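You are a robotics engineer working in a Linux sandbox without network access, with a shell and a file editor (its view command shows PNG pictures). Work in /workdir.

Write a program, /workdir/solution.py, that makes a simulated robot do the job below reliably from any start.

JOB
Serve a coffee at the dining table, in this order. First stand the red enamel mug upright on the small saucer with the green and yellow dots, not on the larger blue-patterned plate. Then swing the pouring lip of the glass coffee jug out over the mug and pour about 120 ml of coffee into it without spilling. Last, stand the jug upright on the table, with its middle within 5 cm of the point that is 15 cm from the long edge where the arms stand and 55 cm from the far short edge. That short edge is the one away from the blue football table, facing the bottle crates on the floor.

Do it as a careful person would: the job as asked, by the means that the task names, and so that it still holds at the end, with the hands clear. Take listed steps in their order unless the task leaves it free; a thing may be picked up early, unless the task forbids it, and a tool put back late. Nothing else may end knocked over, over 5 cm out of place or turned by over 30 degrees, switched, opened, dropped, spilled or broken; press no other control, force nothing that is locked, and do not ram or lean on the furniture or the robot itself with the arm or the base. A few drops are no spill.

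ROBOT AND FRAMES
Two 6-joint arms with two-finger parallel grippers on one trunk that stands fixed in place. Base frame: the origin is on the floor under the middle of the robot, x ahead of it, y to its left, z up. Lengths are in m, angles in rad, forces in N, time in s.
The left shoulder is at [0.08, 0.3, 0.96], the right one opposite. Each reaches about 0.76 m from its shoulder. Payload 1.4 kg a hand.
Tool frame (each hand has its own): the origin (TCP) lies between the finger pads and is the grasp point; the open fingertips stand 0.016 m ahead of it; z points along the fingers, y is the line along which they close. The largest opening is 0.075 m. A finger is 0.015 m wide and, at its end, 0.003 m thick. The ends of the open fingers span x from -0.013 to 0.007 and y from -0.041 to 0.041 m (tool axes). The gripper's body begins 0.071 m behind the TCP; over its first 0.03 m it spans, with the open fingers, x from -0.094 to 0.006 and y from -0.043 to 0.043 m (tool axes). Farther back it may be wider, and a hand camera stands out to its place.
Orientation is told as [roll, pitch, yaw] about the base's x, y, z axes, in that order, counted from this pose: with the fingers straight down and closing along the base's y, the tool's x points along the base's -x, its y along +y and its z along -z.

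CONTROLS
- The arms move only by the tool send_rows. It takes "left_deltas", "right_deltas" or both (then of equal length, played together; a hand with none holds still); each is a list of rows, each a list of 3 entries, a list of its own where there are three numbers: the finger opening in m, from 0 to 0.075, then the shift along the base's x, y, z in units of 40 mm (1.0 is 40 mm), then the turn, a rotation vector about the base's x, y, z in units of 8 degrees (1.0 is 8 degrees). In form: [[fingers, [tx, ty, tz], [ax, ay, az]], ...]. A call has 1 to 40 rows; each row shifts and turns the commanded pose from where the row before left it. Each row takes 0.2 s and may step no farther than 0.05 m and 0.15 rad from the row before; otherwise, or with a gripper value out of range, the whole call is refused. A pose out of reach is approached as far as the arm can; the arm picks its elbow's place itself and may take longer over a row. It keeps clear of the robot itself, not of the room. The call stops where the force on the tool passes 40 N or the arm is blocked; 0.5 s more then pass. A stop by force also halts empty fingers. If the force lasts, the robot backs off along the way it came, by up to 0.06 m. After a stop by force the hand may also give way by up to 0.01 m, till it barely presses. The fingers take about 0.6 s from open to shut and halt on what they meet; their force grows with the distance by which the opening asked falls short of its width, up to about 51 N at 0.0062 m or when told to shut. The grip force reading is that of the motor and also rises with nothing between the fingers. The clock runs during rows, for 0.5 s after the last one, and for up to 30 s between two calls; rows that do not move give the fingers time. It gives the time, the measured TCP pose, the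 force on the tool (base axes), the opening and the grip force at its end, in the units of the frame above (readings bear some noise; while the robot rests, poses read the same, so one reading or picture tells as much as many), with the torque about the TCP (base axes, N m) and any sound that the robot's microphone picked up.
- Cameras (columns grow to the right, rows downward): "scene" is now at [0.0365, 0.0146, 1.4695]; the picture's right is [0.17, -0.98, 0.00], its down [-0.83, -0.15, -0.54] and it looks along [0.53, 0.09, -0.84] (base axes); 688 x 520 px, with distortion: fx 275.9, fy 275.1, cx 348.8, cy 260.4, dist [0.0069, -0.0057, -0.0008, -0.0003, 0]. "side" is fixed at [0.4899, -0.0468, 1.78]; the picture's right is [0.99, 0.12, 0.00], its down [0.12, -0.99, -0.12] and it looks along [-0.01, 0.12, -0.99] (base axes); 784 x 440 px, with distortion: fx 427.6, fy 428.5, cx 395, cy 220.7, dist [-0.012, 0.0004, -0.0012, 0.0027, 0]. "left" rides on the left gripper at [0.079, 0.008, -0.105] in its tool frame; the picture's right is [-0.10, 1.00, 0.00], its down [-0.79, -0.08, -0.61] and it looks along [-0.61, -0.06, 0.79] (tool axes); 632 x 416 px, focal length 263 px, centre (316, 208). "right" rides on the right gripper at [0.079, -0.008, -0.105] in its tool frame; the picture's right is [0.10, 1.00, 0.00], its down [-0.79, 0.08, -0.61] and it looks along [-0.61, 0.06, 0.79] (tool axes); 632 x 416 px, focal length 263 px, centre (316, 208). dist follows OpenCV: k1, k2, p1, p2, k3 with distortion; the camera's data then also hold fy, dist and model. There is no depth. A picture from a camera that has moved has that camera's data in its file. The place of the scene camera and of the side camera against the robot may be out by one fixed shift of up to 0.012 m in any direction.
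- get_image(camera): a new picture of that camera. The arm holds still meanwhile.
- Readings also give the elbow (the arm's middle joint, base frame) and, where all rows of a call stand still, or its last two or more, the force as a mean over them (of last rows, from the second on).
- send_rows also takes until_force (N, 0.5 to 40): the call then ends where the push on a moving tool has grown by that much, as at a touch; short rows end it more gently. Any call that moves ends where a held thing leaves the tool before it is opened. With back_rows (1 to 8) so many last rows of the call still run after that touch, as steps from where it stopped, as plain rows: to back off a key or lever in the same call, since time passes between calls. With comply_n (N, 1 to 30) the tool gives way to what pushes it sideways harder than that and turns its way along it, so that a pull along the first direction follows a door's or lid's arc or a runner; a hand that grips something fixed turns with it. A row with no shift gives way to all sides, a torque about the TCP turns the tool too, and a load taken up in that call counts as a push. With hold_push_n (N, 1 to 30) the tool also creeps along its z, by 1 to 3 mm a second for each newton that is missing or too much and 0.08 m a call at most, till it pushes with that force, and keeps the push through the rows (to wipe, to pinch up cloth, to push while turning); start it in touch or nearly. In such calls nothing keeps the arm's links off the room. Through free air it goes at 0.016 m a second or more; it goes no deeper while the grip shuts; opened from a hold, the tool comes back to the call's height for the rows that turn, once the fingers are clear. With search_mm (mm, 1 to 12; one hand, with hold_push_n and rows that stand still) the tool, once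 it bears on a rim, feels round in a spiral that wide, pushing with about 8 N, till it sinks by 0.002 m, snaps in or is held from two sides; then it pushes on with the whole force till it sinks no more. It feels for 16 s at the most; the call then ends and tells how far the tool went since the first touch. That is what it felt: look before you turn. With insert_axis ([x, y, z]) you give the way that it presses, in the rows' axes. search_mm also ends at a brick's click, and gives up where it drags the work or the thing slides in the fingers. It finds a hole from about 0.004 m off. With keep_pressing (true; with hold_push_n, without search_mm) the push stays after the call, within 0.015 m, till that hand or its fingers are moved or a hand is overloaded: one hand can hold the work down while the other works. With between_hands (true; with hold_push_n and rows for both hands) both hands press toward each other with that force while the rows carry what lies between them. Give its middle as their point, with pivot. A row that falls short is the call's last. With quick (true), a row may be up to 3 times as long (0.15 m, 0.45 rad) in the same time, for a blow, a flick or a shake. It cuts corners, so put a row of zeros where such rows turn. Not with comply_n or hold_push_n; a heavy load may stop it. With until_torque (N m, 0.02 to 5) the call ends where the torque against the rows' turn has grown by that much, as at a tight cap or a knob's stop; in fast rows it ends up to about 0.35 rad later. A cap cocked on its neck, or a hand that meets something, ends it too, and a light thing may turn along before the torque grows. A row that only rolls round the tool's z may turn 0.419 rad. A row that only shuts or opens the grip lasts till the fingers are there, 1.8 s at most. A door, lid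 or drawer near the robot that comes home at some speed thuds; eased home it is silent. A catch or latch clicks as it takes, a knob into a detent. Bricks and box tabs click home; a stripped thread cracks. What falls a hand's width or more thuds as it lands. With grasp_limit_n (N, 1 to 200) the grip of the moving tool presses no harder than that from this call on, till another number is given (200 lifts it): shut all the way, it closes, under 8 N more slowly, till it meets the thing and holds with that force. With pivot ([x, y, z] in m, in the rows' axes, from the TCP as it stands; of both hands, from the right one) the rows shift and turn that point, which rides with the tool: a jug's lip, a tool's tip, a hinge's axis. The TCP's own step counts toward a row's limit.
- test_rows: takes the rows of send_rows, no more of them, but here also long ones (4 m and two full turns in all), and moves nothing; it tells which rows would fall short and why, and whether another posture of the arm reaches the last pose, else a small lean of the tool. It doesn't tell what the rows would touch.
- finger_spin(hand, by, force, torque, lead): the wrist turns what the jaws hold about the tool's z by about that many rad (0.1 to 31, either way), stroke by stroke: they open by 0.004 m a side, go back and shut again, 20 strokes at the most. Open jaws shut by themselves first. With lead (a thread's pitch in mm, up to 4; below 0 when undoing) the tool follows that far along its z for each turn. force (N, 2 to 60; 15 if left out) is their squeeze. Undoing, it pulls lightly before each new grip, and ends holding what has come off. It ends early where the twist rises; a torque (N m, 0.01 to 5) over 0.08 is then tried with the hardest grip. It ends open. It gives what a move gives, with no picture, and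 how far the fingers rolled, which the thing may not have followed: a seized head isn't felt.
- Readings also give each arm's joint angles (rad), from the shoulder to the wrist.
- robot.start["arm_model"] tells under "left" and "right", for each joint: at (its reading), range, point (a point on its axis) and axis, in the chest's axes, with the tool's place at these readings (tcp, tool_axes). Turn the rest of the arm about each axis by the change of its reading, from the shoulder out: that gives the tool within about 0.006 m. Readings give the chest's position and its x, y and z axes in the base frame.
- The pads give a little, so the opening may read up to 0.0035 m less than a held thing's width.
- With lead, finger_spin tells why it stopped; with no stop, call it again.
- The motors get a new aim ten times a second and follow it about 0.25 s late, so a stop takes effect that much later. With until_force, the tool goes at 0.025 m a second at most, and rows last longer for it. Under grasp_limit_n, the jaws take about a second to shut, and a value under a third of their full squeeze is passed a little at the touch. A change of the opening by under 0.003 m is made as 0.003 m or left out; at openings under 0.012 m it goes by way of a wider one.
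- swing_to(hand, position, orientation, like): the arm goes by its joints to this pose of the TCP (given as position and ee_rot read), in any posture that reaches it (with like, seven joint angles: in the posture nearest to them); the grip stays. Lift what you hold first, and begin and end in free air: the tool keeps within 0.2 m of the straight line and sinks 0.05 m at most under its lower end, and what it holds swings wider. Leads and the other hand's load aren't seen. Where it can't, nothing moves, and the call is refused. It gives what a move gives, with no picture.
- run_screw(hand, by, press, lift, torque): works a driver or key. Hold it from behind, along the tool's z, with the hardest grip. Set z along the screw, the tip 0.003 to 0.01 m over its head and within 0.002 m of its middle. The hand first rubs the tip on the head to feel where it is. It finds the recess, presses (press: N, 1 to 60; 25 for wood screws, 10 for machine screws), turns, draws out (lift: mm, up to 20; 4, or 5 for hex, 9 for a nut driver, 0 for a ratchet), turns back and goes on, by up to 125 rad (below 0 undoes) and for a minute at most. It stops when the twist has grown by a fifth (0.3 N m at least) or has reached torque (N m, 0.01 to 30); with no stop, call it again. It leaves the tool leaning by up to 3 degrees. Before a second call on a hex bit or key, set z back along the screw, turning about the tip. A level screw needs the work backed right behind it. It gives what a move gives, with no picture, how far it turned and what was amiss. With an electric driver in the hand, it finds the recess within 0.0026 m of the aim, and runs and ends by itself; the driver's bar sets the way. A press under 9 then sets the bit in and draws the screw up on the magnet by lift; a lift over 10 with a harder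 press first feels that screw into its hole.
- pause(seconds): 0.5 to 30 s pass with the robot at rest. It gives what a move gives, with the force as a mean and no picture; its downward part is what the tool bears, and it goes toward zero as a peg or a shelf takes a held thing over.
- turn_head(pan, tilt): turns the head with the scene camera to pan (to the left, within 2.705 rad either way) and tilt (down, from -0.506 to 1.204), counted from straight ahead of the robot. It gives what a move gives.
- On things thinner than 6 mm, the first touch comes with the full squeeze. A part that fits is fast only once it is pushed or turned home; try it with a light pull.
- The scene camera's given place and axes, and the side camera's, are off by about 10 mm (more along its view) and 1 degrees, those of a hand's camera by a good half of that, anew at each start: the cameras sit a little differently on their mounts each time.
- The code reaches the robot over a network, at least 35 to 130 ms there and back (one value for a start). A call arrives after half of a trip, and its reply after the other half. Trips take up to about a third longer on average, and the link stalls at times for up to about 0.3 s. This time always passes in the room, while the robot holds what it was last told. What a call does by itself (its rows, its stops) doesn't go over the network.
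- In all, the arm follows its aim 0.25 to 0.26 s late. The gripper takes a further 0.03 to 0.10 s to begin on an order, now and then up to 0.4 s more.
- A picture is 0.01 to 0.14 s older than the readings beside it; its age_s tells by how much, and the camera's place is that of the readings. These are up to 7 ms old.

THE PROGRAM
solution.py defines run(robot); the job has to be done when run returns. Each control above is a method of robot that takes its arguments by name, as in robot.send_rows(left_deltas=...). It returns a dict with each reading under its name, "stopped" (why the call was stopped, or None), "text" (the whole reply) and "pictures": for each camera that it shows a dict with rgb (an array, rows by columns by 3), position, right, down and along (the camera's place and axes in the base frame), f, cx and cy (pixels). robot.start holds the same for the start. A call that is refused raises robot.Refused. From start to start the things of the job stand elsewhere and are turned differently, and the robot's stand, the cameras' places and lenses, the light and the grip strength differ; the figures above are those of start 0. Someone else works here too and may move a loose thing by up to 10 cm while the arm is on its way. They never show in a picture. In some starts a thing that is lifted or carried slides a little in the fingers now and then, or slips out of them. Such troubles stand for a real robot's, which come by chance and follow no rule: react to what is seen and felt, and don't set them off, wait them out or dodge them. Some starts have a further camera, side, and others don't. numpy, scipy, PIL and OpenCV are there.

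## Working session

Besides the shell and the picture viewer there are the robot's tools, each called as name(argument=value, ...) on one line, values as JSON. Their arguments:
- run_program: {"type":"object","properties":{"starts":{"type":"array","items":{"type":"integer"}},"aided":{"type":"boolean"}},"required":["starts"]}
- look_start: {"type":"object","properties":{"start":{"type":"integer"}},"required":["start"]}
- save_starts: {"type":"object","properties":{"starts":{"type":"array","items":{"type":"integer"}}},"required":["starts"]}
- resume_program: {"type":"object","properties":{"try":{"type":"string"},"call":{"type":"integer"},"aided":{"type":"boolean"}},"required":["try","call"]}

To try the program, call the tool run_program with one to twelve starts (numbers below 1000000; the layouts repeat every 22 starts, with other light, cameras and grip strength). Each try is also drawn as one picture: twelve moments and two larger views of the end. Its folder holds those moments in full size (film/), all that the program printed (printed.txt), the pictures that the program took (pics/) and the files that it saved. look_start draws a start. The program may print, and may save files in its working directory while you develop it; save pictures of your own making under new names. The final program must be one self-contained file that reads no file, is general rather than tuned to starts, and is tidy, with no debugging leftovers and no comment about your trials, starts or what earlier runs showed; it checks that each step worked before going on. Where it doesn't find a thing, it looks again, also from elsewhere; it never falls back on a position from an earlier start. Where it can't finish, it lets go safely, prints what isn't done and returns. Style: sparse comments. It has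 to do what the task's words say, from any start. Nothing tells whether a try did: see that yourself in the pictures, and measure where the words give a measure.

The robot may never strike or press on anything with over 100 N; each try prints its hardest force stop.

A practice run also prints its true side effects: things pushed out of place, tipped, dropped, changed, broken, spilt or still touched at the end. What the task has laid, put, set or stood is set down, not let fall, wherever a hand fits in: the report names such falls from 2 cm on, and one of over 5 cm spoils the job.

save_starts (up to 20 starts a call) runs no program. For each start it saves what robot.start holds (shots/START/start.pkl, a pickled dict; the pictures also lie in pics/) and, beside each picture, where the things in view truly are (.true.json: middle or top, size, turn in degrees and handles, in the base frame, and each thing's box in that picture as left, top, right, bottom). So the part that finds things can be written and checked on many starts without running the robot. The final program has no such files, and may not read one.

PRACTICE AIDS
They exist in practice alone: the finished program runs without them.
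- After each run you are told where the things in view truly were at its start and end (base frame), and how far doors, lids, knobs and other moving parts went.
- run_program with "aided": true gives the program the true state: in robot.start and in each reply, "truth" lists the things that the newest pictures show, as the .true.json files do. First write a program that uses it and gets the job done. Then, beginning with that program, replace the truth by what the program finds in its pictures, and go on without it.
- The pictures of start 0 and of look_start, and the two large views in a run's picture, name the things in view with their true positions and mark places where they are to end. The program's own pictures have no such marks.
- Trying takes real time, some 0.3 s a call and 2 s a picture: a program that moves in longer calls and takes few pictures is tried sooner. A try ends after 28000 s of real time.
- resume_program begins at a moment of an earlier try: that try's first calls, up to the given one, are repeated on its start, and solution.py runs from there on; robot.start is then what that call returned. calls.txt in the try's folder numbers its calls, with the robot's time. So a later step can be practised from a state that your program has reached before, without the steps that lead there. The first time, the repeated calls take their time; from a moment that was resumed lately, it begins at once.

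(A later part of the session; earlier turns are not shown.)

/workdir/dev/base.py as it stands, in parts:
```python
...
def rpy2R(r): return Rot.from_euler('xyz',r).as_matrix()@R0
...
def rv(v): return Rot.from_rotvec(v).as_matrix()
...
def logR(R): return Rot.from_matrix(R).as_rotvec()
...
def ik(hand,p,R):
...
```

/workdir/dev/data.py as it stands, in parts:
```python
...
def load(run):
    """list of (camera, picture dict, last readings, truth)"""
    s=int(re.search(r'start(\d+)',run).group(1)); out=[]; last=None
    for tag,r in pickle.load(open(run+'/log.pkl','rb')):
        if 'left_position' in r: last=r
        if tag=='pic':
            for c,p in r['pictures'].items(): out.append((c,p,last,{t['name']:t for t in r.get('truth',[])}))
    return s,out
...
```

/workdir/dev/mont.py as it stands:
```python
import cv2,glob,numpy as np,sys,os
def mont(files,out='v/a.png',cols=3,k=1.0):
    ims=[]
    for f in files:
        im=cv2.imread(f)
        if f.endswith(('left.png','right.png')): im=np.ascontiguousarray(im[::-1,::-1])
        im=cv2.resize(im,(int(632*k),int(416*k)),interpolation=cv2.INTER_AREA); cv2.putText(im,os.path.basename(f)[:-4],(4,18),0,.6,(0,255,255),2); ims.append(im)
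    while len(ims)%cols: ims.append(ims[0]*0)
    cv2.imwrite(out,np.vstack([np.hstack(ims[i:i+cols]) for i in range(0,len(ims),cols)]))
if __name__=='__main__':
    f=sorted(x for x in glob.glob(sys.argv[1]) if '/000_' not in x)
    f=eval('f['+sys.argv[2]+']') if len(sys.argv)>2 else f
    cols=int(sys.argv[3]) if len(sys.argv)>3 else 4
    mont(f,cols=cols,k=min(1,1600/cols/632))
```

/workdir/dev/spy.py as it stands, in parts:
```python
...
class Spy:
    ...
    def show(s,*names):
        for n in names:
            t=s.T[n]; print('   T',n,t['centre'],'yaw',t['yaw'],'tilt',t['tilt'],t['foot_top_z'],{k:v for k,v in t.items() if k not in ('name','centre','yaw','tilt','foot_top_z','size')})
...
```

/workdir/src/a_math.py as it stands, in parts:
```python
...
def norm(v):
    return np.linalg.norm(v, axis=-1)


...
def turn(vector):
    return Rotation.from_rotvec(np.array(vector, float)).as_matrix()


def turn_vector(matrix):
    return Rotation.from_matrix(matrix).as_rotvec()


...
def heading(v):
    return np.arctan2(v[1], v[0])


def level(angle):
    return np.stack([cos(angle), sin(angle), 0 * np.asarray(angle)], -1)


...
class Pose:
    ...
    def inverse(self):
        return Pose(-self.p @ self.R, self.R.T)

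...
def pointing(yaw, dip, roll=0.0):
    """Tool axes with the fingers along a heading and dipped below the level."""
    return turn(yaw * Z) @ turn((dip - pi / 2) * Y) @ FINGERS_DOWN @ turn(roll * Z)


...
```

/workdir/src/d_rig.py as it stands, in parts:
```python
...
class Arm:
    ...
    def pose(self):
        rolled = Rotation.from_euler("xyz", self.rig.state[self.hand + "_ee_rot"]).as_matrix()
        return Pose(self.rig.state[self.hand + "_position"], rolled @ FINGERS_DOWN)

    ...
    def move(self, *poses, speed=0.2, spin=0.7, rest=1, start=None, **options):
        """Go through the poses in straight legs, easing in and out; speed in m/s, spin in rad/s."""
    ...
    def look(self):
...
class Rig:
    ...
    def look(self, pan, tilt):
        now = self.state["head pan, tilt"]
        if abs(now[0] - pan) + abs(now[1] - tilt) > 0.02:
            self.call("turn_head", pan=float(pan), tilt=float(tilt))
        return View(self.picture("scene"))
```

```bash
cd /workdir && cat > dev/logt.py <<'E'
import pickle,sys,numpy as np
L=pickle.load(open(sys.argv[1]+'/log.pkl','rb'))
a=int(sys.argv[2]) if len(sys.argv)>2 else 0; b=int(sys.argv[3]) if len(sys.argv)>3 else len(L)
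for i,(n,d) in list(enumerate(L))[a:b]:
    if n=='send_rows':
        for h in ('left','right'):
            if h+'_deltas' in d['args']:
                r=d['args'][h+'_deltas']
                print(i,h,len(r),'sum',np.round(np.sum([x[1] for x in r],0)*40,1),np.round(np.sum([x[2] for x in r],0)*8,1),'->',d[h+'_position'],d[h+'_ee_rot'],d[h+'_contact_force'],d[h+'_joint angles'],'t',d['time'],d['stopped'])
        if len(sys.argv)>4: print(d['text'])
    else: print(i,n,d.get('args'))
E
python3 dev/logt.py runs/007_start1 19; python3 dev/logt.py runs/007_start1 26 31 t; python3 dev/mont.py 'runs/007_start1/pics/*.png' 5: 3
```

```text
19 right 22 sum [ 82.3 140.9  -9.4] [ 58.5 -58.6 -76.9] -> [0.3669, -0.228, 0.9189] [1.203, -0.1, -1.455] [0.2, -3.4, 4.6] [0.105, -0.321, 0.0, 3.054, -0.798, 1.597, 1.475] t 26.4 None
20 pic {'camera': 'right'}
21 right 31 sum [190.4  68.5 -64.4] [ 6.  -5.8 -7.3] -> [0.5572, -0.1612, 0.8581] [1.314, 0.009, -1.587] [-2.7, -2.0, 3.2] [0.281, 0.726, 0.0, 2.321, -1.21, 1.855, 1.656] t 33.3 None
22 right 2 sum [ 0.1  1.7 -3.6] [-0.5  0.3 -0.1] -> [0.5572, -0.1604, 0.853] [1.307, 0.003, -1.586] [-2.0, -2.7, 2.1] [0.284, 0.738, 0.0, 2.316, -1.21, 1.859, 1.655] t 34.3 None
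23 right 2 sum [0.1 0.9 1.5] [-0.2 -0.1 -0.1] -> [0.5571, -0.1595, 0.8531] [1.307, 0.003, -1.586] [-2.7, -1.1, 0.8] [0.286, 0.738, 0.0, 2.316, -1.21, 1.861, 1.655] t 35.3 None
24 pic {'camera': 'right'}
25 right 4 sum [0. 0. 0.] [0. 0. 0.] -> [0.5589, -0.1566, 0.86] [1.332, 0.018, -1.592] [-1.4, 0.1, 0.0] [0.295, 0.738, 0.0, 2.311, -1.229, 1.873, 1.663] t 37.3 None
26 pic {'camera': 'right'}
27 right 13 sum [-1.6 -2.9 54.5] [-1.   1.3  0.2] -> [0.5462, -0.1628, 0.8708] [1.187, -0.068, -1.583] [3.9, 2.1, -8.1] [0.291, 0.543, 0.0, 2.335, -0.906, 1.876, 1.625] t 40.6 None
28 pic {'camera': 'right'}
29 pic {'camera': 'left'}
30 right 8 sum [11.1  3.3 43.7] [ 3.8 -7.  -0.1] -> [0.5471, -0.1645, 0.8771] [1.192, -0.077, -1.579] [0.4, 0.5, -8.6] [0.286, 0.522, 0.0, 2.335, -0.892, 1.873, 1.611] t 43.0 None
31 right 6 sum [10.2  5.  37.4] [ 4.3 -6.8 -0.3] -> [0.5497, -0.166, 0.8697] [1.168, -0.099, -1.59] [0.6, 0.3, -3.0] [0.29, 0.538, 0.0, 2.313, -0.855, 1.894, 1.604] t 45.3 stopped in row 6 (right hand): the arm was blocked; the commanded pose is now the measured one
32 pause {'seconds': 3}
33 pic {'camera': 'scene'}
26 pic {'camera': 'right'}
27 right 13 sum [-1.6 -2.9 54.5] [-1.   1.3  0.2] -> [0.5462, -0.1628, 0.8708] [1.187, -0.068, -1.583] [3.9, 2.1, -8.1] [0.291, 0.543, 0.0, 2.335, -0.906, 1.876, 1.625] t 40.6 None
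time: 40.6
left_position: [0.5197, 0.1118, 0.9659]
left_ee_rot: [0.012, -0.356, -0.953]
left_contact_force: [-3.0, 0.1, -1.0]
left_mean force: [-2.73, 0.81, -0.48]
left_ft_torque: [0.05, -0.02, 0.05]
left_width: 0.075
left_gripper_force: 0.1
left_joint angles: [0.374, 0.848, 0.0, 0.67, 1.316, 1.389, -0.55]
left_elbow: [0.2632, 0.22, 1.135]
right_position: [0.5462, -0.1628, 0.8708]
right_ee_rot: [1.187, -0.068, -1.583]
right_contact_force: [3.9, 2.1, -8.1]
right_mean force: [3.32, 1.65, -8.29]
right_ft_torque: [-0.01, -0.3, -0.08]
right_width: 0.0168
right_gripper_force: 53.0
right_joint angles: [0.291, 0.543, 0.0, 2.335, -0.906, 1.876, 1.625]
right_elbow: [0.2102, -0.2549, 1.1858]
right joints allow a turn about the tool's z of: [0.349, -3.665]
chest position: [0.0, -0.0001, 0.96]
chest axes: [[1.0, 0.0, -0.0001], [0.0, 1.0, 0.0], [0.0001, 0.0, 1.0]]
head pan, tilt: [-0.096, 0.965]
28 pic {'camera': 'right'}
29 pic {'camera': 'left'}
30 right 8 sum [11.1  3.3 43.7] [ 3.8 -7.  -0.1] -> [0.5471, -0.1645, 0.8771] [1.192, -0.077, -1.579] [0.4, 0.5, -8.6] [0.286, 0.522, 0.0, 2.335, -0.892, 1.873, 1.611] t 43.0 None
time: 43.0
left_position: [0.5197, 0.112, 0.9659]
left_ee_rot: [0.012, -0.354, -0.953]
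left_contact_force: [-2.6, 0.9, -1.0]
left_ft_torque: [0.05, -0.04, 0.06]
left_width: 0.075
left_gripper_force: 0.0
left_joint angles: [0.374, 0.848, 0.0, 0.67, 1.316, 1.389, -0.55]
left_elbow: [0.2632, 0.22, 1.135]
right_position: [0.5471, -0.1645, 0.8771]
right_ee_rot: [1.192, -0.077, -1.579]
right_contact_force: [0.4, 0.5, -8.6]
right_ft_torque: [-0.35, -0.07, -0.04]
right_width: 0.0168
right_gripper_force: 53.4
right_joint angles: [0.286, 0.522, 0.0, 2.335, -0.892, 1.873, 1.611]
right_elbow: [0.2058, -0.257, 1.1889]
right joints allow a turn about the tool's z of: [0.349, -3.665]
chest position: [0.0, -0.0001, 0.96]
chest axes: [[1.0, 0.0, -0.0001], [0.0, 1.0, 0.0], [0.0001, 0.0, 1.0]]
head pan, tilt: [-0.096, 0.965]
```

View /workdir/v/a.png

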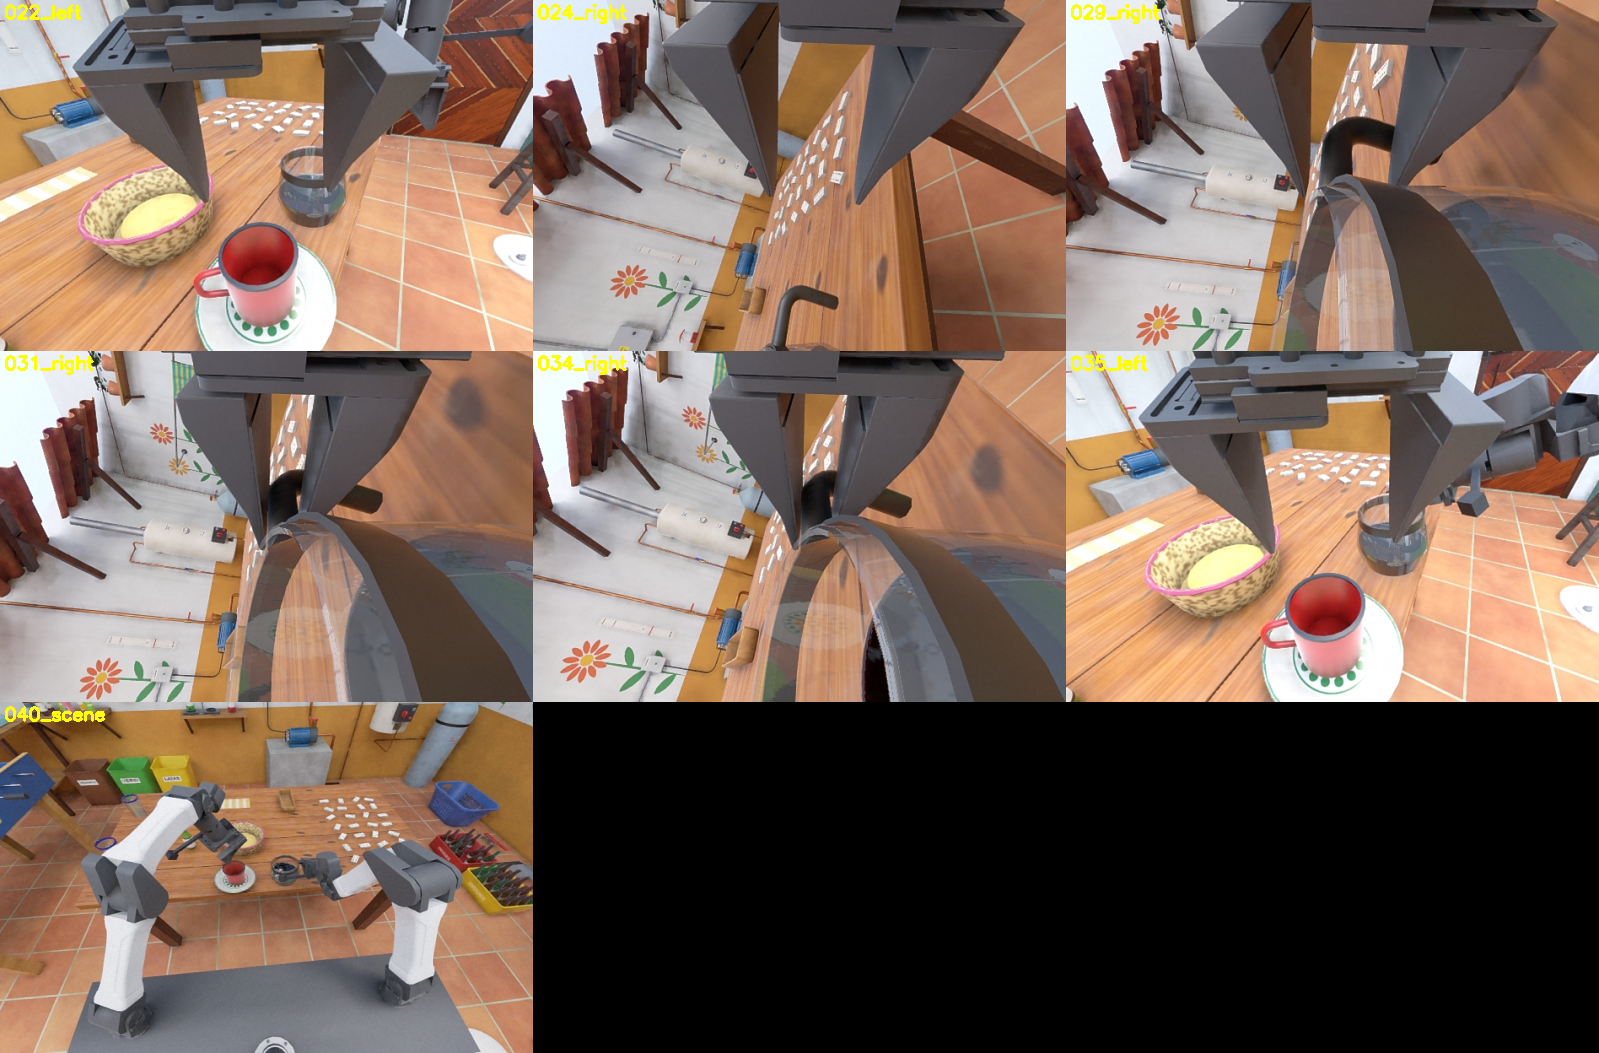

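```bash
cd /workdir && python3 dev/logt.py runs/007_start1 17 22 t | grep -v '^left\|^chest'; python3 dev/logt.py runs/007_start1 31 33 t | grep -v '^left\|^chest'; cat runs/007_start1/calls.txt | tail -18; cat dev/base.py | head -80
```

```text
17 left 8 sum [15.8 51.3 79.3] [  9.7  13.1 -34.4] -> [0.5192, 0.1108, 0.966] [0.012, -0.354, -0.955] [-5.7, 2.0, -2.8] [0.375, 0.846, 0.0, 0.672, 1.316, 1.391, -0.55] t 22.7 None
time: 22.7
right_position: [0.3978, -0.299, 0.8846]
right_ee_rot: [-0.005, -0.003, 0.012]
right_contact_force: [0.0, 1.0, -0.4]
right_ft_torque: [-0.01, 0.04, -0.01]
right_width: 0.075
right_gripper_force: 0.0
right_joint angles: [0.005, 0.466, 0.0, 1.628, 1.042, 1.576, -0.007]
right_elbow: [0.1989, -0.299, 1.196]
head pan, tilt: [-0.096, 0.965]
18 pic {'camera': 'left'}
19 right 22 sum [ 82.3 140.9  -9.4] [ 58.5 -58.6 -76.9] -> [0.3669, -0.228, 0.9189] [1.203, -0.1, -1.455] [0.2, -3.4, 4.6] [0.105, -0.321, 0.0, 3.054, -0.798, 1.597, 1.475] t 26.4 None
time: 26.4
right_position: [0.3669, -0.228, 0.9189]
right_ee_rot: [1.203, -0.1, -1.455]
right_contact_force: [0.2, -3.4, 4.6]
right_ft_torque: [-0.03, 0.09, 0.08]
right_width: 0.0449
right_gripper_force: 0.0
right_joint angles: [0.105, -0.321, 0.0, 3.054, -0.798, 1.597, 1.475]
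right_elbow: [-0.0029, -0.3071, 1.211]
right hand out of reach, approached as far as the arm can: row 15 (row 15: joint 3 at its end (1 is at the shoulder); short by 0.004 m and 0.07 rad)
right joints allow a turn about the tool's z of: [0.0, -3.665]
head pan, tilt: [-0.096, 0.965]
20 pic {'camera': 'right'}
21 right 31 sum [190.4  68.5 -64.4] [ 6.  -5.8 -7.3] -> [0.5572, -0.1612, 0.8581] [1.314, 0.009, -1.587] [-2.7, -2.0, 3.2] [0.281, 0.726, 0.0, 2.321, -1.21, 1.855, 1.656] t 33.3 None
time: 33.3
right_position: [0.5572, -0.1612, 0.8581]
right_ee_rot: [1.314, 0.009, -1.587]
right_contact_force: [-2.7, -2.0, 3.2]
right_ft_torque: [0.0, -0.05, 0.04]
right_width: 0.0449
right_gripper_force: 0.0
right_joint angles: [0.281, 0.726, 0.0, 2.321, -1.21, 1.855, 1.656]
right_elbow: [0.248, -0.2459, 1.1571]
right joints allow a turn about the tool's z of: [0.349, -3.665]
head pan, tilt: [-0.096, 0.965]
31 right 6 sum [10.2  5.  37.4] [ 4.3 -6.8 -0.3] -> [0.5497, -0.166, 0.8697] [1.168, -0.099, -1.59] [0.6, 0.3, -3.0] [0.29, 0.538, 0.0, 2.313, -0.855, 1.894, 1.604] t 45.3 stopped in row 6 (right hand): the arm was blocked; the commanded pose is now the measured one
time: 45.3
right_position: [0.5497, -0.166, 0.8697]
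right_ee_rot: [1.168, -0.099, -1.59]
right_contact_force: [0.6, 0.3, -3.0]
right_ft_torque: [-0.16, -0.12, -0.01]
right_width: 0.0168
right_gripper_force: 52.4
right_joint angles: [0.29, 0.538, 0.0, 2.313, -0.855, 1.894, 1.604]
right_elbow: [0.2091, -0.2562, 1.1871]
right joints allow a turn about the tool's z of: [0.349, -3.665]
head pan, tilt: [-0.096, 0.965]
stops so far: 1
stopped in row 6 (right hand): the arm was blocked; the commanded pose is now the measured one
32 pause {'seconds': 3}
16 20.5 s send_rows
17 22.7 s send_rows
18 22.8 s get_image
19 26.4 s send_rows
20 26.5 s get_image
21 33.3 s send_rows
22 34.3 s send_rows
23 35.3 s send_rows
24 35.5 s get_image
25 37.3 s send_rows
26 37.4 s get_image
27 40.6 s send_rows
28 40.7 s get_image
29 40.8 s get_image
30 43.0 s send_rows
31 45.3 s send_rows
32 49.0 s pause
33 49.0 s get_image
import numpy as np, cv2, pickle, json
from scipy.spatial.transform import Rotation as Rot
np.set_printoptions(precision=4,suppress=True,linewidth=200)
VERB=False
R0=np.diag([-1.,1.,-1.])
MIR=np.diag([1.,-1.,1.])
LO=np.array([-2.58,-1.535,0.035,-1.535,0.035,-2.059]); HI=np.array([3.01,2.059,3.054,1.535,3.106,2.059])
def rpy2R(r): return Rot.from_euler('xyz',r).as_matrix()@R0
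def R2rpy(R): return Rot.from_matrix(R@R0.T).as_euler('xyz')
def rv(v): return Rot.from_rotvec(v).as_matrix()
def Rz(a): return rv([0,0,a])
def Ry(a): return rv([0,a,0])
def Rx(a): return rv([a,0,0])
def logR(R): return Rot.from_matrix(R).as_rotvec()
def unit(v): return np.asarray(v,float)/np.linalg.norm(v)
def fk(hand,q):
    A=Rz(q[0]); p=np.array([0.06,-0.3,0.96])+A@[0.02,0,0]
    A=A@Ry(q[1]); p=p+A@[0,0,0.264]
    A=A@Ry(q[2]); p=p+A@[-0.06,0,0.245]
    A=A@Ry(q[3]); p=p+A@[0,0,0.074]
    A=A@Rx(q[4]-np.pi/2)@Rz(q[5]); p=p+A@[0.044,0,0.1663]
    return (p,A) if hand=='right' else (MIR@p,MIR@A@MIR)
def ik(hand,p,R):
    if hand=='left': p,R=MIR@p,MIR@R@MIR
    w=p-R@[0.044,0,0.1663]-[0.06,-0.3,0.96]
    q1=np.arctan2(w[1],w[0]); B=Rz(-q1)@R; z=B[:,2]
    pitch=np.arctan2(z[0],z[2])%(2*np.pi); q5=-np.arcsin(np.clip(z[1],-1,1))
    C=Rx(-q5)@Ry(-pitch)@B; q6=np.arctan2(C[1,0],C[0,0])
    r=np.hypot(w[0],w[1])-0.02-0.074*np.sin(pitch); h=w[2]-0.074*np.cos(pitch)
    a,b=0.264,np.hypot(.06,.245); d=np.hypot(r,h)
    c=(d*d-a*a-b*b)/(2*a*b)
    bend=np.arccos(np.clip(c,-1,1))
    q2=np.arctan2(r,h)-np.arctan2(b*np.sin(bend),a+b*np.cos(bend)); q3=bend+np.arctan2(.06,.245)
    return np.array([q1,q2,q3,pitch-q2-q3,q5+np.pi/2,q6]),a+b-d
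def margin(hand,p,R):
    q,s=ik(hand,p,R)
    return min(np.min(q-LO),np.min(HI-q),s*10)
def toolR(yaw,pitch,roll=0.):
    return Rz(yaw)@Ry(-pitch)@R0@Rz(roll)
class Bot:
    def __init__(s,robot):
        s.r=robot; s.last=robot.start; s.log=[]
        s.cmd={h:s.pose(h) for h in ('left','right')}
        s.open={h:min(0.075,max(0,robot.start[h+'_width'])) for h in s.cmd}
    def pose(s,h): return np.array(s.last[h+'_position']),rpy2R(s.last[h+'_ee_rot'])
    def note(s,r,tag=''):
        s.last=r; s.log.append((tag,{k:v for k,v in r.items()})); return r
    def move(s,h,p,R,v=0.03,w=0.12,grip=None,hold=0,**kw):
        p0,Ra=s.cmd[h]; d=np.array(p)-p0; a=logR(R@Ra.T)
        if grip is not None: s.open[h]=grip
        n=max(1,int(np.ceil(max(np.linalg.norm(d)/v,np.linalg.norm(a)/w))))
        rows=[[s.open[h],list(d/n/0.04),list(np.degrees(a)/n/8)]]*n+[[s.open[h],[0,0,0],[0,0,0]]]*hold
        for i in range(0,len(rows),40):
            r=s.note(s.r.send_rows(**{h+'_deltas':rows[i:i+40]},**kw),'move')
            if r['stopped']: print('STOP',r['stopped']); s.cmd[h]=s.pose(h); return r
        s.cmd[h]=(np.array(p,float),R)
        q,Rm=s.pose(h)
        if VERB: print(h,'cmd',np.array(p),'err',(q-p)*1000,np.degrees(logR(Rm@R.T)),'F',r[h+'_contact_force'],'w',r[h+'_width'],'pics',list(r.get('pictures',{})))
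        return r
    def pic(s,c):
        r=s.r.get_image(camera=c); s.log.append(('pic',dict(r))); return r['pictures'][c]
    def save(s): pickle.dump(s.log,open('log.pkl','wb'))
def truth(r,n):
    for t in r.get('truth',[]):
        if t['name']==n: return t
```

```bash
cd /workdir && cat > /tmp/a.py <<'E'
import sys; sys.path.insert(0,'dev')
from base import *
L=pickle.load(open('runs/007_start1/log.pkl','rb'))
def meas(i): d=L[i][1]; return np.array(d['right_position']),rpy2R(d['right_ee_rot'])
def q6(i): q=L[i][1]['right_joint angles']; return np.array(q[:2]+q[3:])
p,R=meas(19); prev=19
for i in (21,22,23,25,27,30,31):
    rows=L[i][1]['args']['right_deltas']; pb,Rb=meas(prev)
    for o,t,a in rows:
        p=p+np.array(t)*.04; R=rv(np.radians(8)*np.array(a))@R
        pb=pb+np.array(t)*.04; Rb=rv(np.radians(8)*np.array(a))@Rb
    print(i,'persist',p,ik('right',p,R)[0]-q6(i),'\n   rebased',pb,ik('right',pb,Rb)[0]-q6(i), 'q',q6(i)); prev=i
E
python3 /tmp/a.py; python3 -c "
import pickle
L=pickle.load(open('/workdir/runs/007_start1/log.pkl','rb'))
print([k for k in L[19][1].keys()]); print(L[0][1]['arm_model']['right'])"
```

```text
21 persist [ 0.5573 -0.1595  0.8545] [ 0.0064  0.008  -0.0054  0.005   0.01   -0.0039] 
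   rebased [ 0.5573 -0.1595  0.8545] [ 0.0064  0.008  -0.0054  0.005   0.01   -0.0039] q [ 0.281  0.726  2.321 -1.21   1.855  1.656]
22 persist [ 0.5575 -0.1578  0.8509] [ 0.0095  0.0056 -0.0066  0.0076  0.0149 -0.008 ] 
   rebased [ 0.5573 -0.1595  0.8545] [ 0.0034 -0.004  -0.0004  0.005   0.006  -0.0029] q [ 0.284  0.738  2.316 -1.21   1.859  1.655]
23 persist [ 0.5576 -0.1569  0.8524] [ 0.0113  0.0012 -0.0072  0.0111  0.0197 -0.0097] 
   rebased [ 0.5573 -0.1595  0.8545] [ 0.0014 -0.004  -0.0004  0.005   0.004  -0.0029] q [ 0.286  0.738  2.316 -1.21   1.861  1.655]
25 persist [ 0.5576 -0.1569  0.8524] [ 0.0023  0.0012 -0.0022  0.0301  0.0077 -0.0177] 
   rebased [ 0.5571 -0.1595  0.8531] [-0.0089  0.0003  0.0045  0.0216 -0.0124 -0.0085] q [ 0.295  0.738  2.311 -1.229  1.873  1.663]
27 persist [ 0.556  -0.1598  0.9069] [-0.0008 -0.0424 -0.01   -0.047  -0.003   0.0069] 
   rebased [ 0.5573 -0.1595  0.9145] [-0.0036 -0.0449 -0.0065 -0.076  -0.011   0.0271] q [ 0.291  0.543  2.335 -0.906  1.876  1.625]
30 persist [ 0.5671 -0.1565  0.9506] [ 0.0017 -0.0536 -0.034  -0.1333 -0.008   0.0493] 
   rebased [ 0.5573 -0.1595  0.9145] [ 0.0014 -0.0239 -0.0065 -0.09   -0.008   0.0411] q [ 0.286  0.522  2.335 -0.892  1.873  1.611]
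31 persist [ 0.5774 -0.1515  0.988 ] [ 0.0036 -0.068  -0.0526 -0.2538 -0.0228  0.0975] 
   rebased [ 0.5573 -0.1595  0.9145] [-0.0026 -0.0399  0.0155 -0.127  -0.029   0.0481] q [ 0.29   0.538  2.313 -0.855  1.894  1.604]
['stopped', 'text', 'time', 'left_position', 'left_ee_rot', 'left_contact_force', 'left_ft_torque', 'left_width', 'left_gripper_force', 'left_joint angles', 'left_elbow', 'right_position', 'right_ee_rot', 'right_contact_force', 'right_ft_torque', 'right_width', 'right_gripper_force', 'right_joint angles', 'right_elbow', 'right hand out of reach, approached as far as the arm can', "right joints allow a turn about the tool's z of", 'chest position', 'chest axes', 'head pan, tilt', 'truth', 'pictures', 'args']
{'at': [0.00489, 0.46635, 0.0, 1.62874, 1.04266, 1.57603, -0.00628], 'range': [[-2.58309, 3.01942], [-1.53589, 2.05949], [0.0, 0.0], [0.03491, 3.05433], [-1.53589, 1.53589], [0.03491, 3.10669], [-2.05949, 2.05949]], 'point': [[0.06, -0.3, -0.0409], [0.08, -0.2999, 0.0], [0.08, -0.2999, 0.0], [0.1987, -0.2993, 0.2358], [0.4408, -0.2981, 0.1651], [0.4806, -0.298, 0.0913], [0.4413, -0.2983, 0.0558]], 'axis': [[0.0, 0.0, 1.0], [-0.0048, 1.0, 0.0], [0.0, 0.0, 0.0], [-0.0048, 1.0, 0.0], [-0.0048, 1.0, 0.0], [-1.0, -0.0048, -0.0039], [0.004, -0.0052, -1.0]], 'slides': [False, False, False, False, False, False, False], 'tcp': [0.3978, -0.2995, -0.0753], 'tool_axes': [[-0.9999, -0.0111, -0.0039], [-0.0111, 0.9999, -0.0052], [0.004, -0.0052, -1.0]]}
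```

```bash
cd /workdir && cat >> /tmp/a.py <<'E'
def jac(q):
    p,R=fk('right',q); J=[]
    for i in range(6):
        p2,R2=fk('right',q+1e-6*np.eye(6)[i]); J.append(np.r_[p2-p,logR(R2@R.T)]/1e-6)
    return np.array(J)
for i in (21,22,23,25,27,30,31,32):
    d=L[i][1]; print(i,'tau',-jac(q6(i))@np.r_[d['right_contact_force'],d['right_ft_torque']],d['right_position'],q6(i))
E
python3 /tmp/a.py | tail -8
```

```text
21 tau [ 0.5799  1.3156  0.1331  0.6181 -0.1843 -0.0978] [0.5572, -0.1612, 0.8581] [ 0.281  0.726  2.321 -1.21   1.855  1.656]
22 tau [ 1.0335  0.8136 -0.0821  0.3865 -0.3243 -0.1183] [0.5572, -0.1604, 0.853] [ 0.284  0.738  2.316 -1.21   1.859  1.655]
23 tau [ 0.1178  0.177  -0.5316  0.0961 -0.0148 -0.0305] [0.5571, -0.1595, 0.8531] [ 0.286  0.738  2.316 -1.21   1.861  1.655]
25 tau [-0.271  -0.1629 -0.4188 -0.1064  0.1293 -0.0962] [0.5589, -0.1566, 0.86] [ 0.295  0.738  2.311 -1.229  1.873  1.663]
27 tau [-0.4062 -3.2625 -1.1769 -1.1491  0.1001  0.229 ] [0.5462, -0.1628, 0.8708] [ 0.291  0.543  2.335 -0.906  1.876  1.625]
30 tau [-0.1495 -4.1653 -2.9131 -1.9409 -0.0819  0.651 ] [0.5471, -0.1645, 0.8771] [ 0.286  0.522  2.335 -0.892  1.873  1.611]
31 tau [-0.0561 -1.3328 -0.7772 -0.5378 -0.0462  0.2454] [0.5497, -0.166, 0.8697] [ 0.29   0.538  2.313 -0.855  1.894  1.604]
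32 tau [-0.0075 -0.9927 -0.3785 -0.4271 -0.0734  0.2905] [0.5496, -0.1661, 0.8696] [ 0.29   0.538  2.313 -0.857  1.894  1.606]
```

```bash
cd /workdir && cat > dev/kinx.py <<'E'

def fkq(hand,q):
    A=turn(q[0]*Z); p=np.array([0.06,-0.3,0.96])+A@[0.02,0,0]
    A=A@turn(q[1]*Y); p=p+A@[0,0,0.264]
    A=A@turn(q[2]*Y); p=p+A@[-0.06,0,0.245]
    A=A@turn(q[3]*Y); p=p+A@[0,0,0.074]
    A=A@turn((q[4]-pi/2)*X)@turn(q[5]*Z); p=p+A@[0.044,0,0.1663]
    return Pose(p,A)
def qof(a): q=a.rig.state[a.hand+'_joint angles']; return np.array(q[:2]+q[3:])
def jac(q,pt):
    P=fkq('right',q); loc=P.inverse(pt); J=[]
    for i in range(6):
        P2=fkq('right',q+1e-6*np.eye(6)[i]); J.append(np.r_[P2(loc)-pt,turn_vector(P2.R@P.R.T)]/1e-6)
    return np.array(J)
def tau(a):
    s=a.rig.state; return -jac(qof(a),a.pose.p)@np.r_[s[a.hand+'_contact_force'],s[a.hand+'_ft_torque']]
def st(a,tag=''):
    s=a.rig.state; print(tag,'t',s['time'],a.pose.p,np.round(np.degrees(s[a.hand+'_ee_rot']),1),'q',qof(a),'tau',np.round(tau(a),2),'F',s[a.hand+'_contact_force'],'w',a.width,s['stopped'],[k for k in s if 'reach' in k])
KQ=np.array([80,80,80,12,12,12.])
E
cat > dev/e5.py <<'E'
def main(robot):
    rig=Rig(robot); L,Rt=rig.left,rig.right; Rt.opening=0
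    g=Rt.pose; q=qof(Rt); com=g.p+[0,0.06,-0.05]; st(Rt,'start')
    for w0,w1 in ((0,3),(3,6),(6,8),(8,9),(9,10),(10,11),(11,12),(12,13),(13,14)):
        a,b=[fkq('right',q+w*jac(q,com)[:,2]/KQ) for w in (w0,w1)]
        s=Rt.move(b,start=a,speed=0.03,rest=2); st(Rt,f'{w1} N {np.round(b.p-g.p,3)}'); Rt.look(); robot.show('coffee jug')
        if s: break
E
mk(){ cat src/a_math.py src/b_view.py src/d_rig.py dev/spy.py dev/kinx.py dev/$1.py > solution.py; }; mk e5; echo 'cd /workdir; cat src/a_math.py src/b_view.py src/d_rig.py dev/spy.py dev/kinx.py dev/$1.py > solution.py' > mk; chmod +x mk
```

```text
(no output)
```

resume_program(try="007_start1", call=25, aided=true)

```text
start 1: the program ran to its end; ended at 50 s after 12 calls; force stops 0; side effects: coffee maker jug is still touched; picture: runs/008_start1/film.png
truly, at the start (base frame, m): enamel mug middle [0.534, 0.272, 0.799], turned 64.0 degrees; painted saucer middle [0.551, 0.085, 0.772], turned -96.0 degrees; coffee jug middle [0.558, -0.121, 0.812], turned -1.0 degrees; dining table top [0.9, -0.05, 0.76], turned 0.0 degrees; four-six domino middle [0.623, -0.425, 0.765], turned 146.0 degrees; blank-one domino middle [0.628, -0.506, 0.765], turned -111.0 degrees; six-six domino middle [0.702, -0.414, 0.765], turned -169.0 degrees; one-three domino middle [0.71, -0.498, 0.765], turned 95.0 degrees; green chilli sauce bottle middle [0.781, 0.28, 0.837], turned -90.0 degrees; one-two domino middle [0.636, -0.586, 0.765], turned 72.0 degrees; blank-two domino middle [0.785, -0.418, 0.765], turned 143.0 degrees; blue-rimmed glass middle [0.725, 0.57, 0.818], turned 10.0 degrees; two-five domino middle [0.713, -0.583, 0.765], turned 116.0 degrees
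truly, at the end (base frame, m): enamel mug middle [0.568, 0.093, 0.807], turned 42.0 degrees; painted saucer middle [0.551, 0.085, 0.772], turned -96.0 degrees; coffee jug middle [0.557, -0.124, 0.813], turned 4.0 degrees; dining table top [0.9, -0.05, 0.76], turned 0.0 degrees; four-six domino middle [0.623, -0.425, 0.765], turned 146.0 degrees; six-six domino middle [0.702, -0.414, 0.765], turned -169.0 degrees; palm basket middle [0.781, 0.05, 0.796], turned 0.0 degrees; tostada middle [0.781, 0.05, 0.783], turned 180.0 degrees; tostada middle [0.781, 0.05, 0.779], turned 0.0 degrees; tostada middle [0.781, 0.05, 0.775], turned 36.0 degrees; tostada middle [0.781, 0.05, 0.771], turned -144.0 degrees; tostada middle [0.781, 0.05, 0.767], turned 144.0 degrees; green chilli sauce bottle middle [0.781, 0.28, 0.837], turned -90.0 degrees; blank-two domino middle [0.785, -0.418, 0.765], turned 143.0 degrees; blank-one domino middle [0.628, -0.506, 0.765], turned -111.0 degrees; one-three domino middle [0.71, -0.498, 0.765], turned 95.0 degrees
start t 37.3 [ 0.5589 -0.1564  0.8597] [ 76.3   1.  -91.2] q [ 0.295  0.738  2.311 -1.229  1.873  1.663] tau [ 0.13 -0.47 -0.72 -0.26  0.01 -0.07] F [-1.6, -0.8, -0.5] w 0.017 None []
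3 N [0.008 0.003 0.031] t 39.9 [ 0.5593 -0.1567  0.8615] [ 76.5   1.1 -91.2] q [ 0.293  0.735  2.311 -1.229  1.871  1.665] tau [ 0.52 -1.84 -1.29 -0.79 -0.16  0.14] F [-0.4, -1.2, -3.9] w 0.017 None []
   T coffee jug [0.559, -0.122, 0.813] yaw 3.0 tilt 0 [0.76, 0.865] {}
6 N [0.013 0.005 0.062] t 42.7 [ 0.5598 -0.1565  0.8631] [ 76.7   1.2 -91.1] q [ 0.293  0.733  2.311 -1.23   1.871  1.665] tau [ 0.04 -3.17 -1.55 -1.49 -0.04  0.47] F [2.1, 0.5, -6.8] w 0.017 None []
   T coffee jug [0.559, -0.122, 0.813] yaw 3.0 tilt 0 [0.76, 0.865] {}
8 N [0.015 0.006 0.083] t 44.8 [ 0.56   -0.1571  0.8641] [ 76.9   1.2 -91.2] q [ 0.293  0.731  2.311 -1.232  1.871  1.665] tau [-0.27 -3.96 -2.16 -1.87  0.03  0.61] F [1.5, 1.0, -8.3] w 0.017 None []
   T coffee jug [0.559, -0.122, 0.813] yaw 4.0 tilt 0 [0.76, 0.865] {}
9 N [0.016 0.006 0.093] t 46.2 [ 0.5607 -0.1567  0.867 ] [ 77.3   1.4 -91.2] q [ 0.291  0.73   2.311 -1.237  1.871  1.665] tau [ 0.42 -5.14 -2.55 -2.48 -0.19  0.81] F [3.6, 0.2, -10.8] w 0.017 None []
   T coffee jug [0.559, -0.122, 0.815] yaw 4.0 tilt 0 [0.762, 0.868] {}
10 N [0.016 0.006 0.104] t 47.8 [ 0.5622 -0.1563  0.8753] [ 78.8   2.  -91.2] q [ 0.293  0.723  2.311 -1.257  1.871  1.667] tau [ 0.11 -4.64 -2.9  -2.3  -0.11  0.82] F [0.8, 0.0, -9.1] w 0.017 None []
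   T coffee jug [0.562, -0.121, 0.823] yaw 3.0 tilt 2 [0.768, 0.878] {}
11 N [0.016 0.006 0.114] t 49.8 [ 0.5585 -0.1586  0.8613] [ 75.9   0.1 -91.4] q [ 0.291  0.721  2.316 -1.208  1.876  1.653] tau [ 0.02 -0.35 -0.3  -0.15 -0.11  0.08] F [-0.4, 0.1, -0.7] w 0.0168 stopped in row 4 (right hand): the arm was blocked; the commanded pose is now the measured one []
   T coffee jug [0.557, -0.124, 0.813] yaw 4.0 tilt 0 [0.76, 0.865] {}
```

```bash
cd /workdir && cat >> dev/kinx.py <<'E'
def ikq(pose):
    p,R=pose.p,pose.R
    wrist = p - R @ [0.044, 0, 0.1663] - [0.06, -0.3, 0.96]
    swing = heading(wrist)
    out, across = level(swing), level(swing + pi / 2)
    pitch = np.arctan2(R[:, 2] @ out, R[2, 2]) % (2 * pi)
    bend = -np.arcsin(np.clip(R[:, 2] @ across, -1, 1))
    hinge = cos(pitch) * out - sin(pitch) * Z
    roll = np.arctan2(-R[:, 1] @ hinge, R[:, 0] @ hinge)
    r, h = wrist @ out - 0.02 - 0.074 * sin(pitch), wrist[2] - 0.074 * cos(pitch)
    upper, fore, span = 0.264, 0.2522, np.hypot(r, h)
    elbow = np.arccos(np.clip((span ** 2 - upper ** 2 - fore ** 2) / (2 * upper * fore), -1, 1))
    lift = np.arctan2(r, h) - np.arctan2(fore * sin(elbow), upper + fore * cos(elbow))
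    return np.array([swing, lift, elbow + 0.24, pitch - lift - elbow - 0.24, bend + pi / 2, roll])
E
cat > dev/e6.py <<'E'
def main(robot):
    rig=Rig(robot); Rt=rig.right; Rt.opening=0
    for dip,roll,mode in ((85,0,'z'),(35,pi/2,'z'),(35,pi/2,'j5')):
        g=Pose([0.58,-0.30,0.785],pointing(0,rad(dip),roll))
        Rt.move(g+0.08*Z); Rt.move(g,speed=0.08); c=g; q0=ikq(g); print('---',dip,mode)
        for i in range(30):
            d=0.04 if i==0 else 0.006
            n=c+(-d*Z) if mode=='z' else fkq('right',ikq(c)+np.array([0,0,0,d/0.2,0,0]))
            s=Rt.move(n,start=c,speed=0.03,rest=2); c=n; P=Rt.pose
            if s: print(s); break
            print(i,np.round(norm(P.p-c.p),3),np.round(norm(turn_vector(P.R@c.R.T)),3),np.round(ikq(c)-qof(Rt),3),np.round(tau(Rt),1),rig.state['right_contact_force'])
        Rt.move(Rt.pose+0.1*Z)
E
./mk e6
```

```text
(no output)
```

run_program(starts=[1], aided=true)

```text
start 1: the program ran to its end; ended at 97 s after 62 calls; force stops 1, the hardest at 40 N; side effects: none; picture: runs/009_start1/film.png
truly, at the start (base frame, m): enamel mug middle [0.534, 0.272, 0.799], turned 64.0 degrees; painted saucer middle [0.551, 0.085, 0.772], turned -96.0 degrees; coffee jug middle [0.558, -0.121, 0.812], turned -1.0 degrees; dining table top [0.9, -0.05, 0.76], turned 0.0 degrees; four-six domino middle [0.623, -0.425, 0.765], turned 146.0 degrees; blank-one domino middle [0.628, -0.506, 0.765], turned -111.0 degrees; six-six domino middle [0.702, -0.414, 0.765], turned -169.0 degrees; one-three domino middle [0.71, -0.498, 0.765], turned 95.0 degrees; green chilli sauce bottle middle [0.781, 0.28, 0.837], turned -90.0 degrees; one-two domino middle [0.636, -0.586, 0.765], turned 72.0 degrees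; blank-two domino middle [0.785, -0.418, 0.765], turned 143.0 degrees; blue-rimmed glass middle [0.725, 0.57, 0.818], turned 10.0 degrees; two-five domino middle [0.713, -0.583, 0.765], turned 116.0 degrees
truly, at the end (base frame, m): enamel mug middle [0.534, 0.272, 0.799], turned 64.0 degrees; painted saucer middle [0.551, 0.085, 0.772], turned -96.0 degrees; coffee jug middle [0.558, -0.121, 0.812], turned -1.0 degrees; dining table top [0.9, -0.05, 0.76], turned 0.0 degrees; four-six domino middle [0.623, -0.425, 0.765], turned 146.0 degrees; six-six domino middle [0.702, -0.414, 0.765], turned -169.0 degrees; blank-one domino middle [0.628, -0.506, 0.765], turned -111.0 degrees; one-three domino middle [0.71, -0.498, 0.765], turned 95.0 degrees; blank-two domino middle [0.785, -0.418, 0.765], turned 143.0 degrees; one-two domino middle [0.636, -0.586, 0.765], turned 72.0 degrees; three-four domino middle [0.786, -0.5, 0.765], turned 100.0 degrees; two-five domino middle [0.713, -0.583, 0.765], turned 116.0 degrees; three-three domino middle [0.864, -0.417, 0.765], turned 149.0 degrees; blank-three domino middle [0.785, -0.577, 0.765], turned 155.0 degrees; one-four domino middle [0.865, -0.499, 0.765], turned 102.0 degrees; green chilli sauce bottle middle [0.781, 0.28, 0.837], turned -90.0 degrees
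.5  5.9  0.8  1.6 -0.2  0.1] [-9.9, 0.3, 16.4]
7 0.076 0.217 [-0.001  0.089 -0.01   0.133 -0.019  0.02 ] [-0.3  6.1  0.6  1.6  0.   0.2] [-11.1, 1.9, 17.4]
8 0.085 0.239 [ 0.001  0.094 -0.002  0.145 -0.014  0.016] [-0.1  6.5  0.9  1.7 -0.   0.1] [-10.5, 1.5, 18.3]
9 0.093 0.264 [-0.001  0.101 -0.002  0.164 -0.01   0.013] [-0.   6.9  0.8  1.8 -0.   0.1] [-11.8, 1.4, 19.8]
10 0.102 0.291 [ 0.001  0.103  0.002  0.185 -0.005  0.008] [ 0.2  7.8  1.5  2.3  0.  -0. ] [-11.4, 1.0, 21.1]
11 0.11 0.31 [ 0.001  0.111 -0.001  0.2   -0.001  0.006] [ 0.5  7.9  1.2  2.3 -0.   0. ] [-12.7, 0.4, 21.8]
12 0.118 0.338 [0.001 0.113 0.004 0.223 0.006 0.001] [ 0.3  8.5  1.6  2.5  0.1 -0.1] [-12.5, 0.7, 23.1]
13 0.126 0.359 [ 0.001  0.12   0.     0.238  0.009 -0.005] [ 0.6  8.3  1.5  2.5  0.  -0.1] [-12.6, 0.1, 22.7]
14 0.135 0.386 [ 0.003  0.122  0.004  0.26   0.014 -0.01 ] [ 0.2  8.8  1.8  2.8  0.3 -0.1] [-13.0, 0.6, 23.5]
15 0.143 0.411 [ 0.005  0.127  0.008  0.276  0.023 -0.013] [ 0.5  9.7  2.2  3.2  0.2 -0.2] [-13.5, 0.0, 25.3]
16 0.151 0.434 [ 0.005  0.134  0.009  0.291  0.023 -0.019] [ 0.1 10.1  2.2  3.3  0.4 -0.2] [-14.5, 0.9, 26.5]
17 0.159 0.458 [ 0.006  0.139  0.01   0.312  0.027 -0.024] [ 0.6 10.7  2.7  3.5  0.2 -0.3] [-13.5, -0.1, 27.1]
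stopped in row 2 (right hand): the force on the tool passed its limit at 40 N (the readings are from after the stop); the commanded pose is now the measured one
--- 35 j5
0 0.032 0.101 [ 0.001  0.029  0.     0.07   0.002 -0.006] [ 0.2  0.9  0.7  0.4 -0.  -0. ] [0.4, -0.5, 1.4]
1 0.039 0.128 [ 0.003  0.031  0.002  0.093  0.002 -0.005] [ 0.8  1.3  1.2  0.7 -0.3 -0.1] [1.2, -1.6, 2.1]
2 0.045 0.145 [ 0.003  0.035  0.009  0.101  0.004 -0.005] [ 0.3  1.   1.4  0.7 -0.1 -0.1] [2.7, -0.7, 0.7]
3 0.051 0.167 [ 0.003  0.037  0.011  0.12   0.004 -0.006] [ 0.4  2.1  2.3  1.2 -0.1 -0.1] [3.6, -0.8, 2.6]
4 0.057 0.18 [ 0.003  0.042  0.016  0.122  0.002 -0.008] [ 0.2  1.7  1.9  1.  -0.  -0.1] [2.7, -0.6, 2.1]
5 0.064 0.207 [ 0.001  0.044  0.016  0.148  0.002 -0.012] [ 0.5  2.1  2.6  1.3 -0.1 -0.1] [4.6, -1.2, 2.4]
6 0.07 0.219 [ 0.001  0.047  0.024  0.148  0.002 -0.015] [-0.2  2.3  2.7  1.4  0.1 -0.2] [4.6, 0.4, 2.8]
7 0.075 0.24 [ 0.003  0.049  0.028  0.165  0.002 -0.013] [ 0.4  2.1  2.2  1.1 -0.1 -0.1] [3.3, -0.9, 2.8]
8 0.081 0.262 [ 0.003  0.054  0.028  0.181  0.002 -0.013] [ 0.1  3.   3.5  1.8  0.  -0.2] [5.9, -0.3, 3.7]
stopped in row 4 (right hand): the arm was blocked (hand on something outside); the commanded pose is now the measured one
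```

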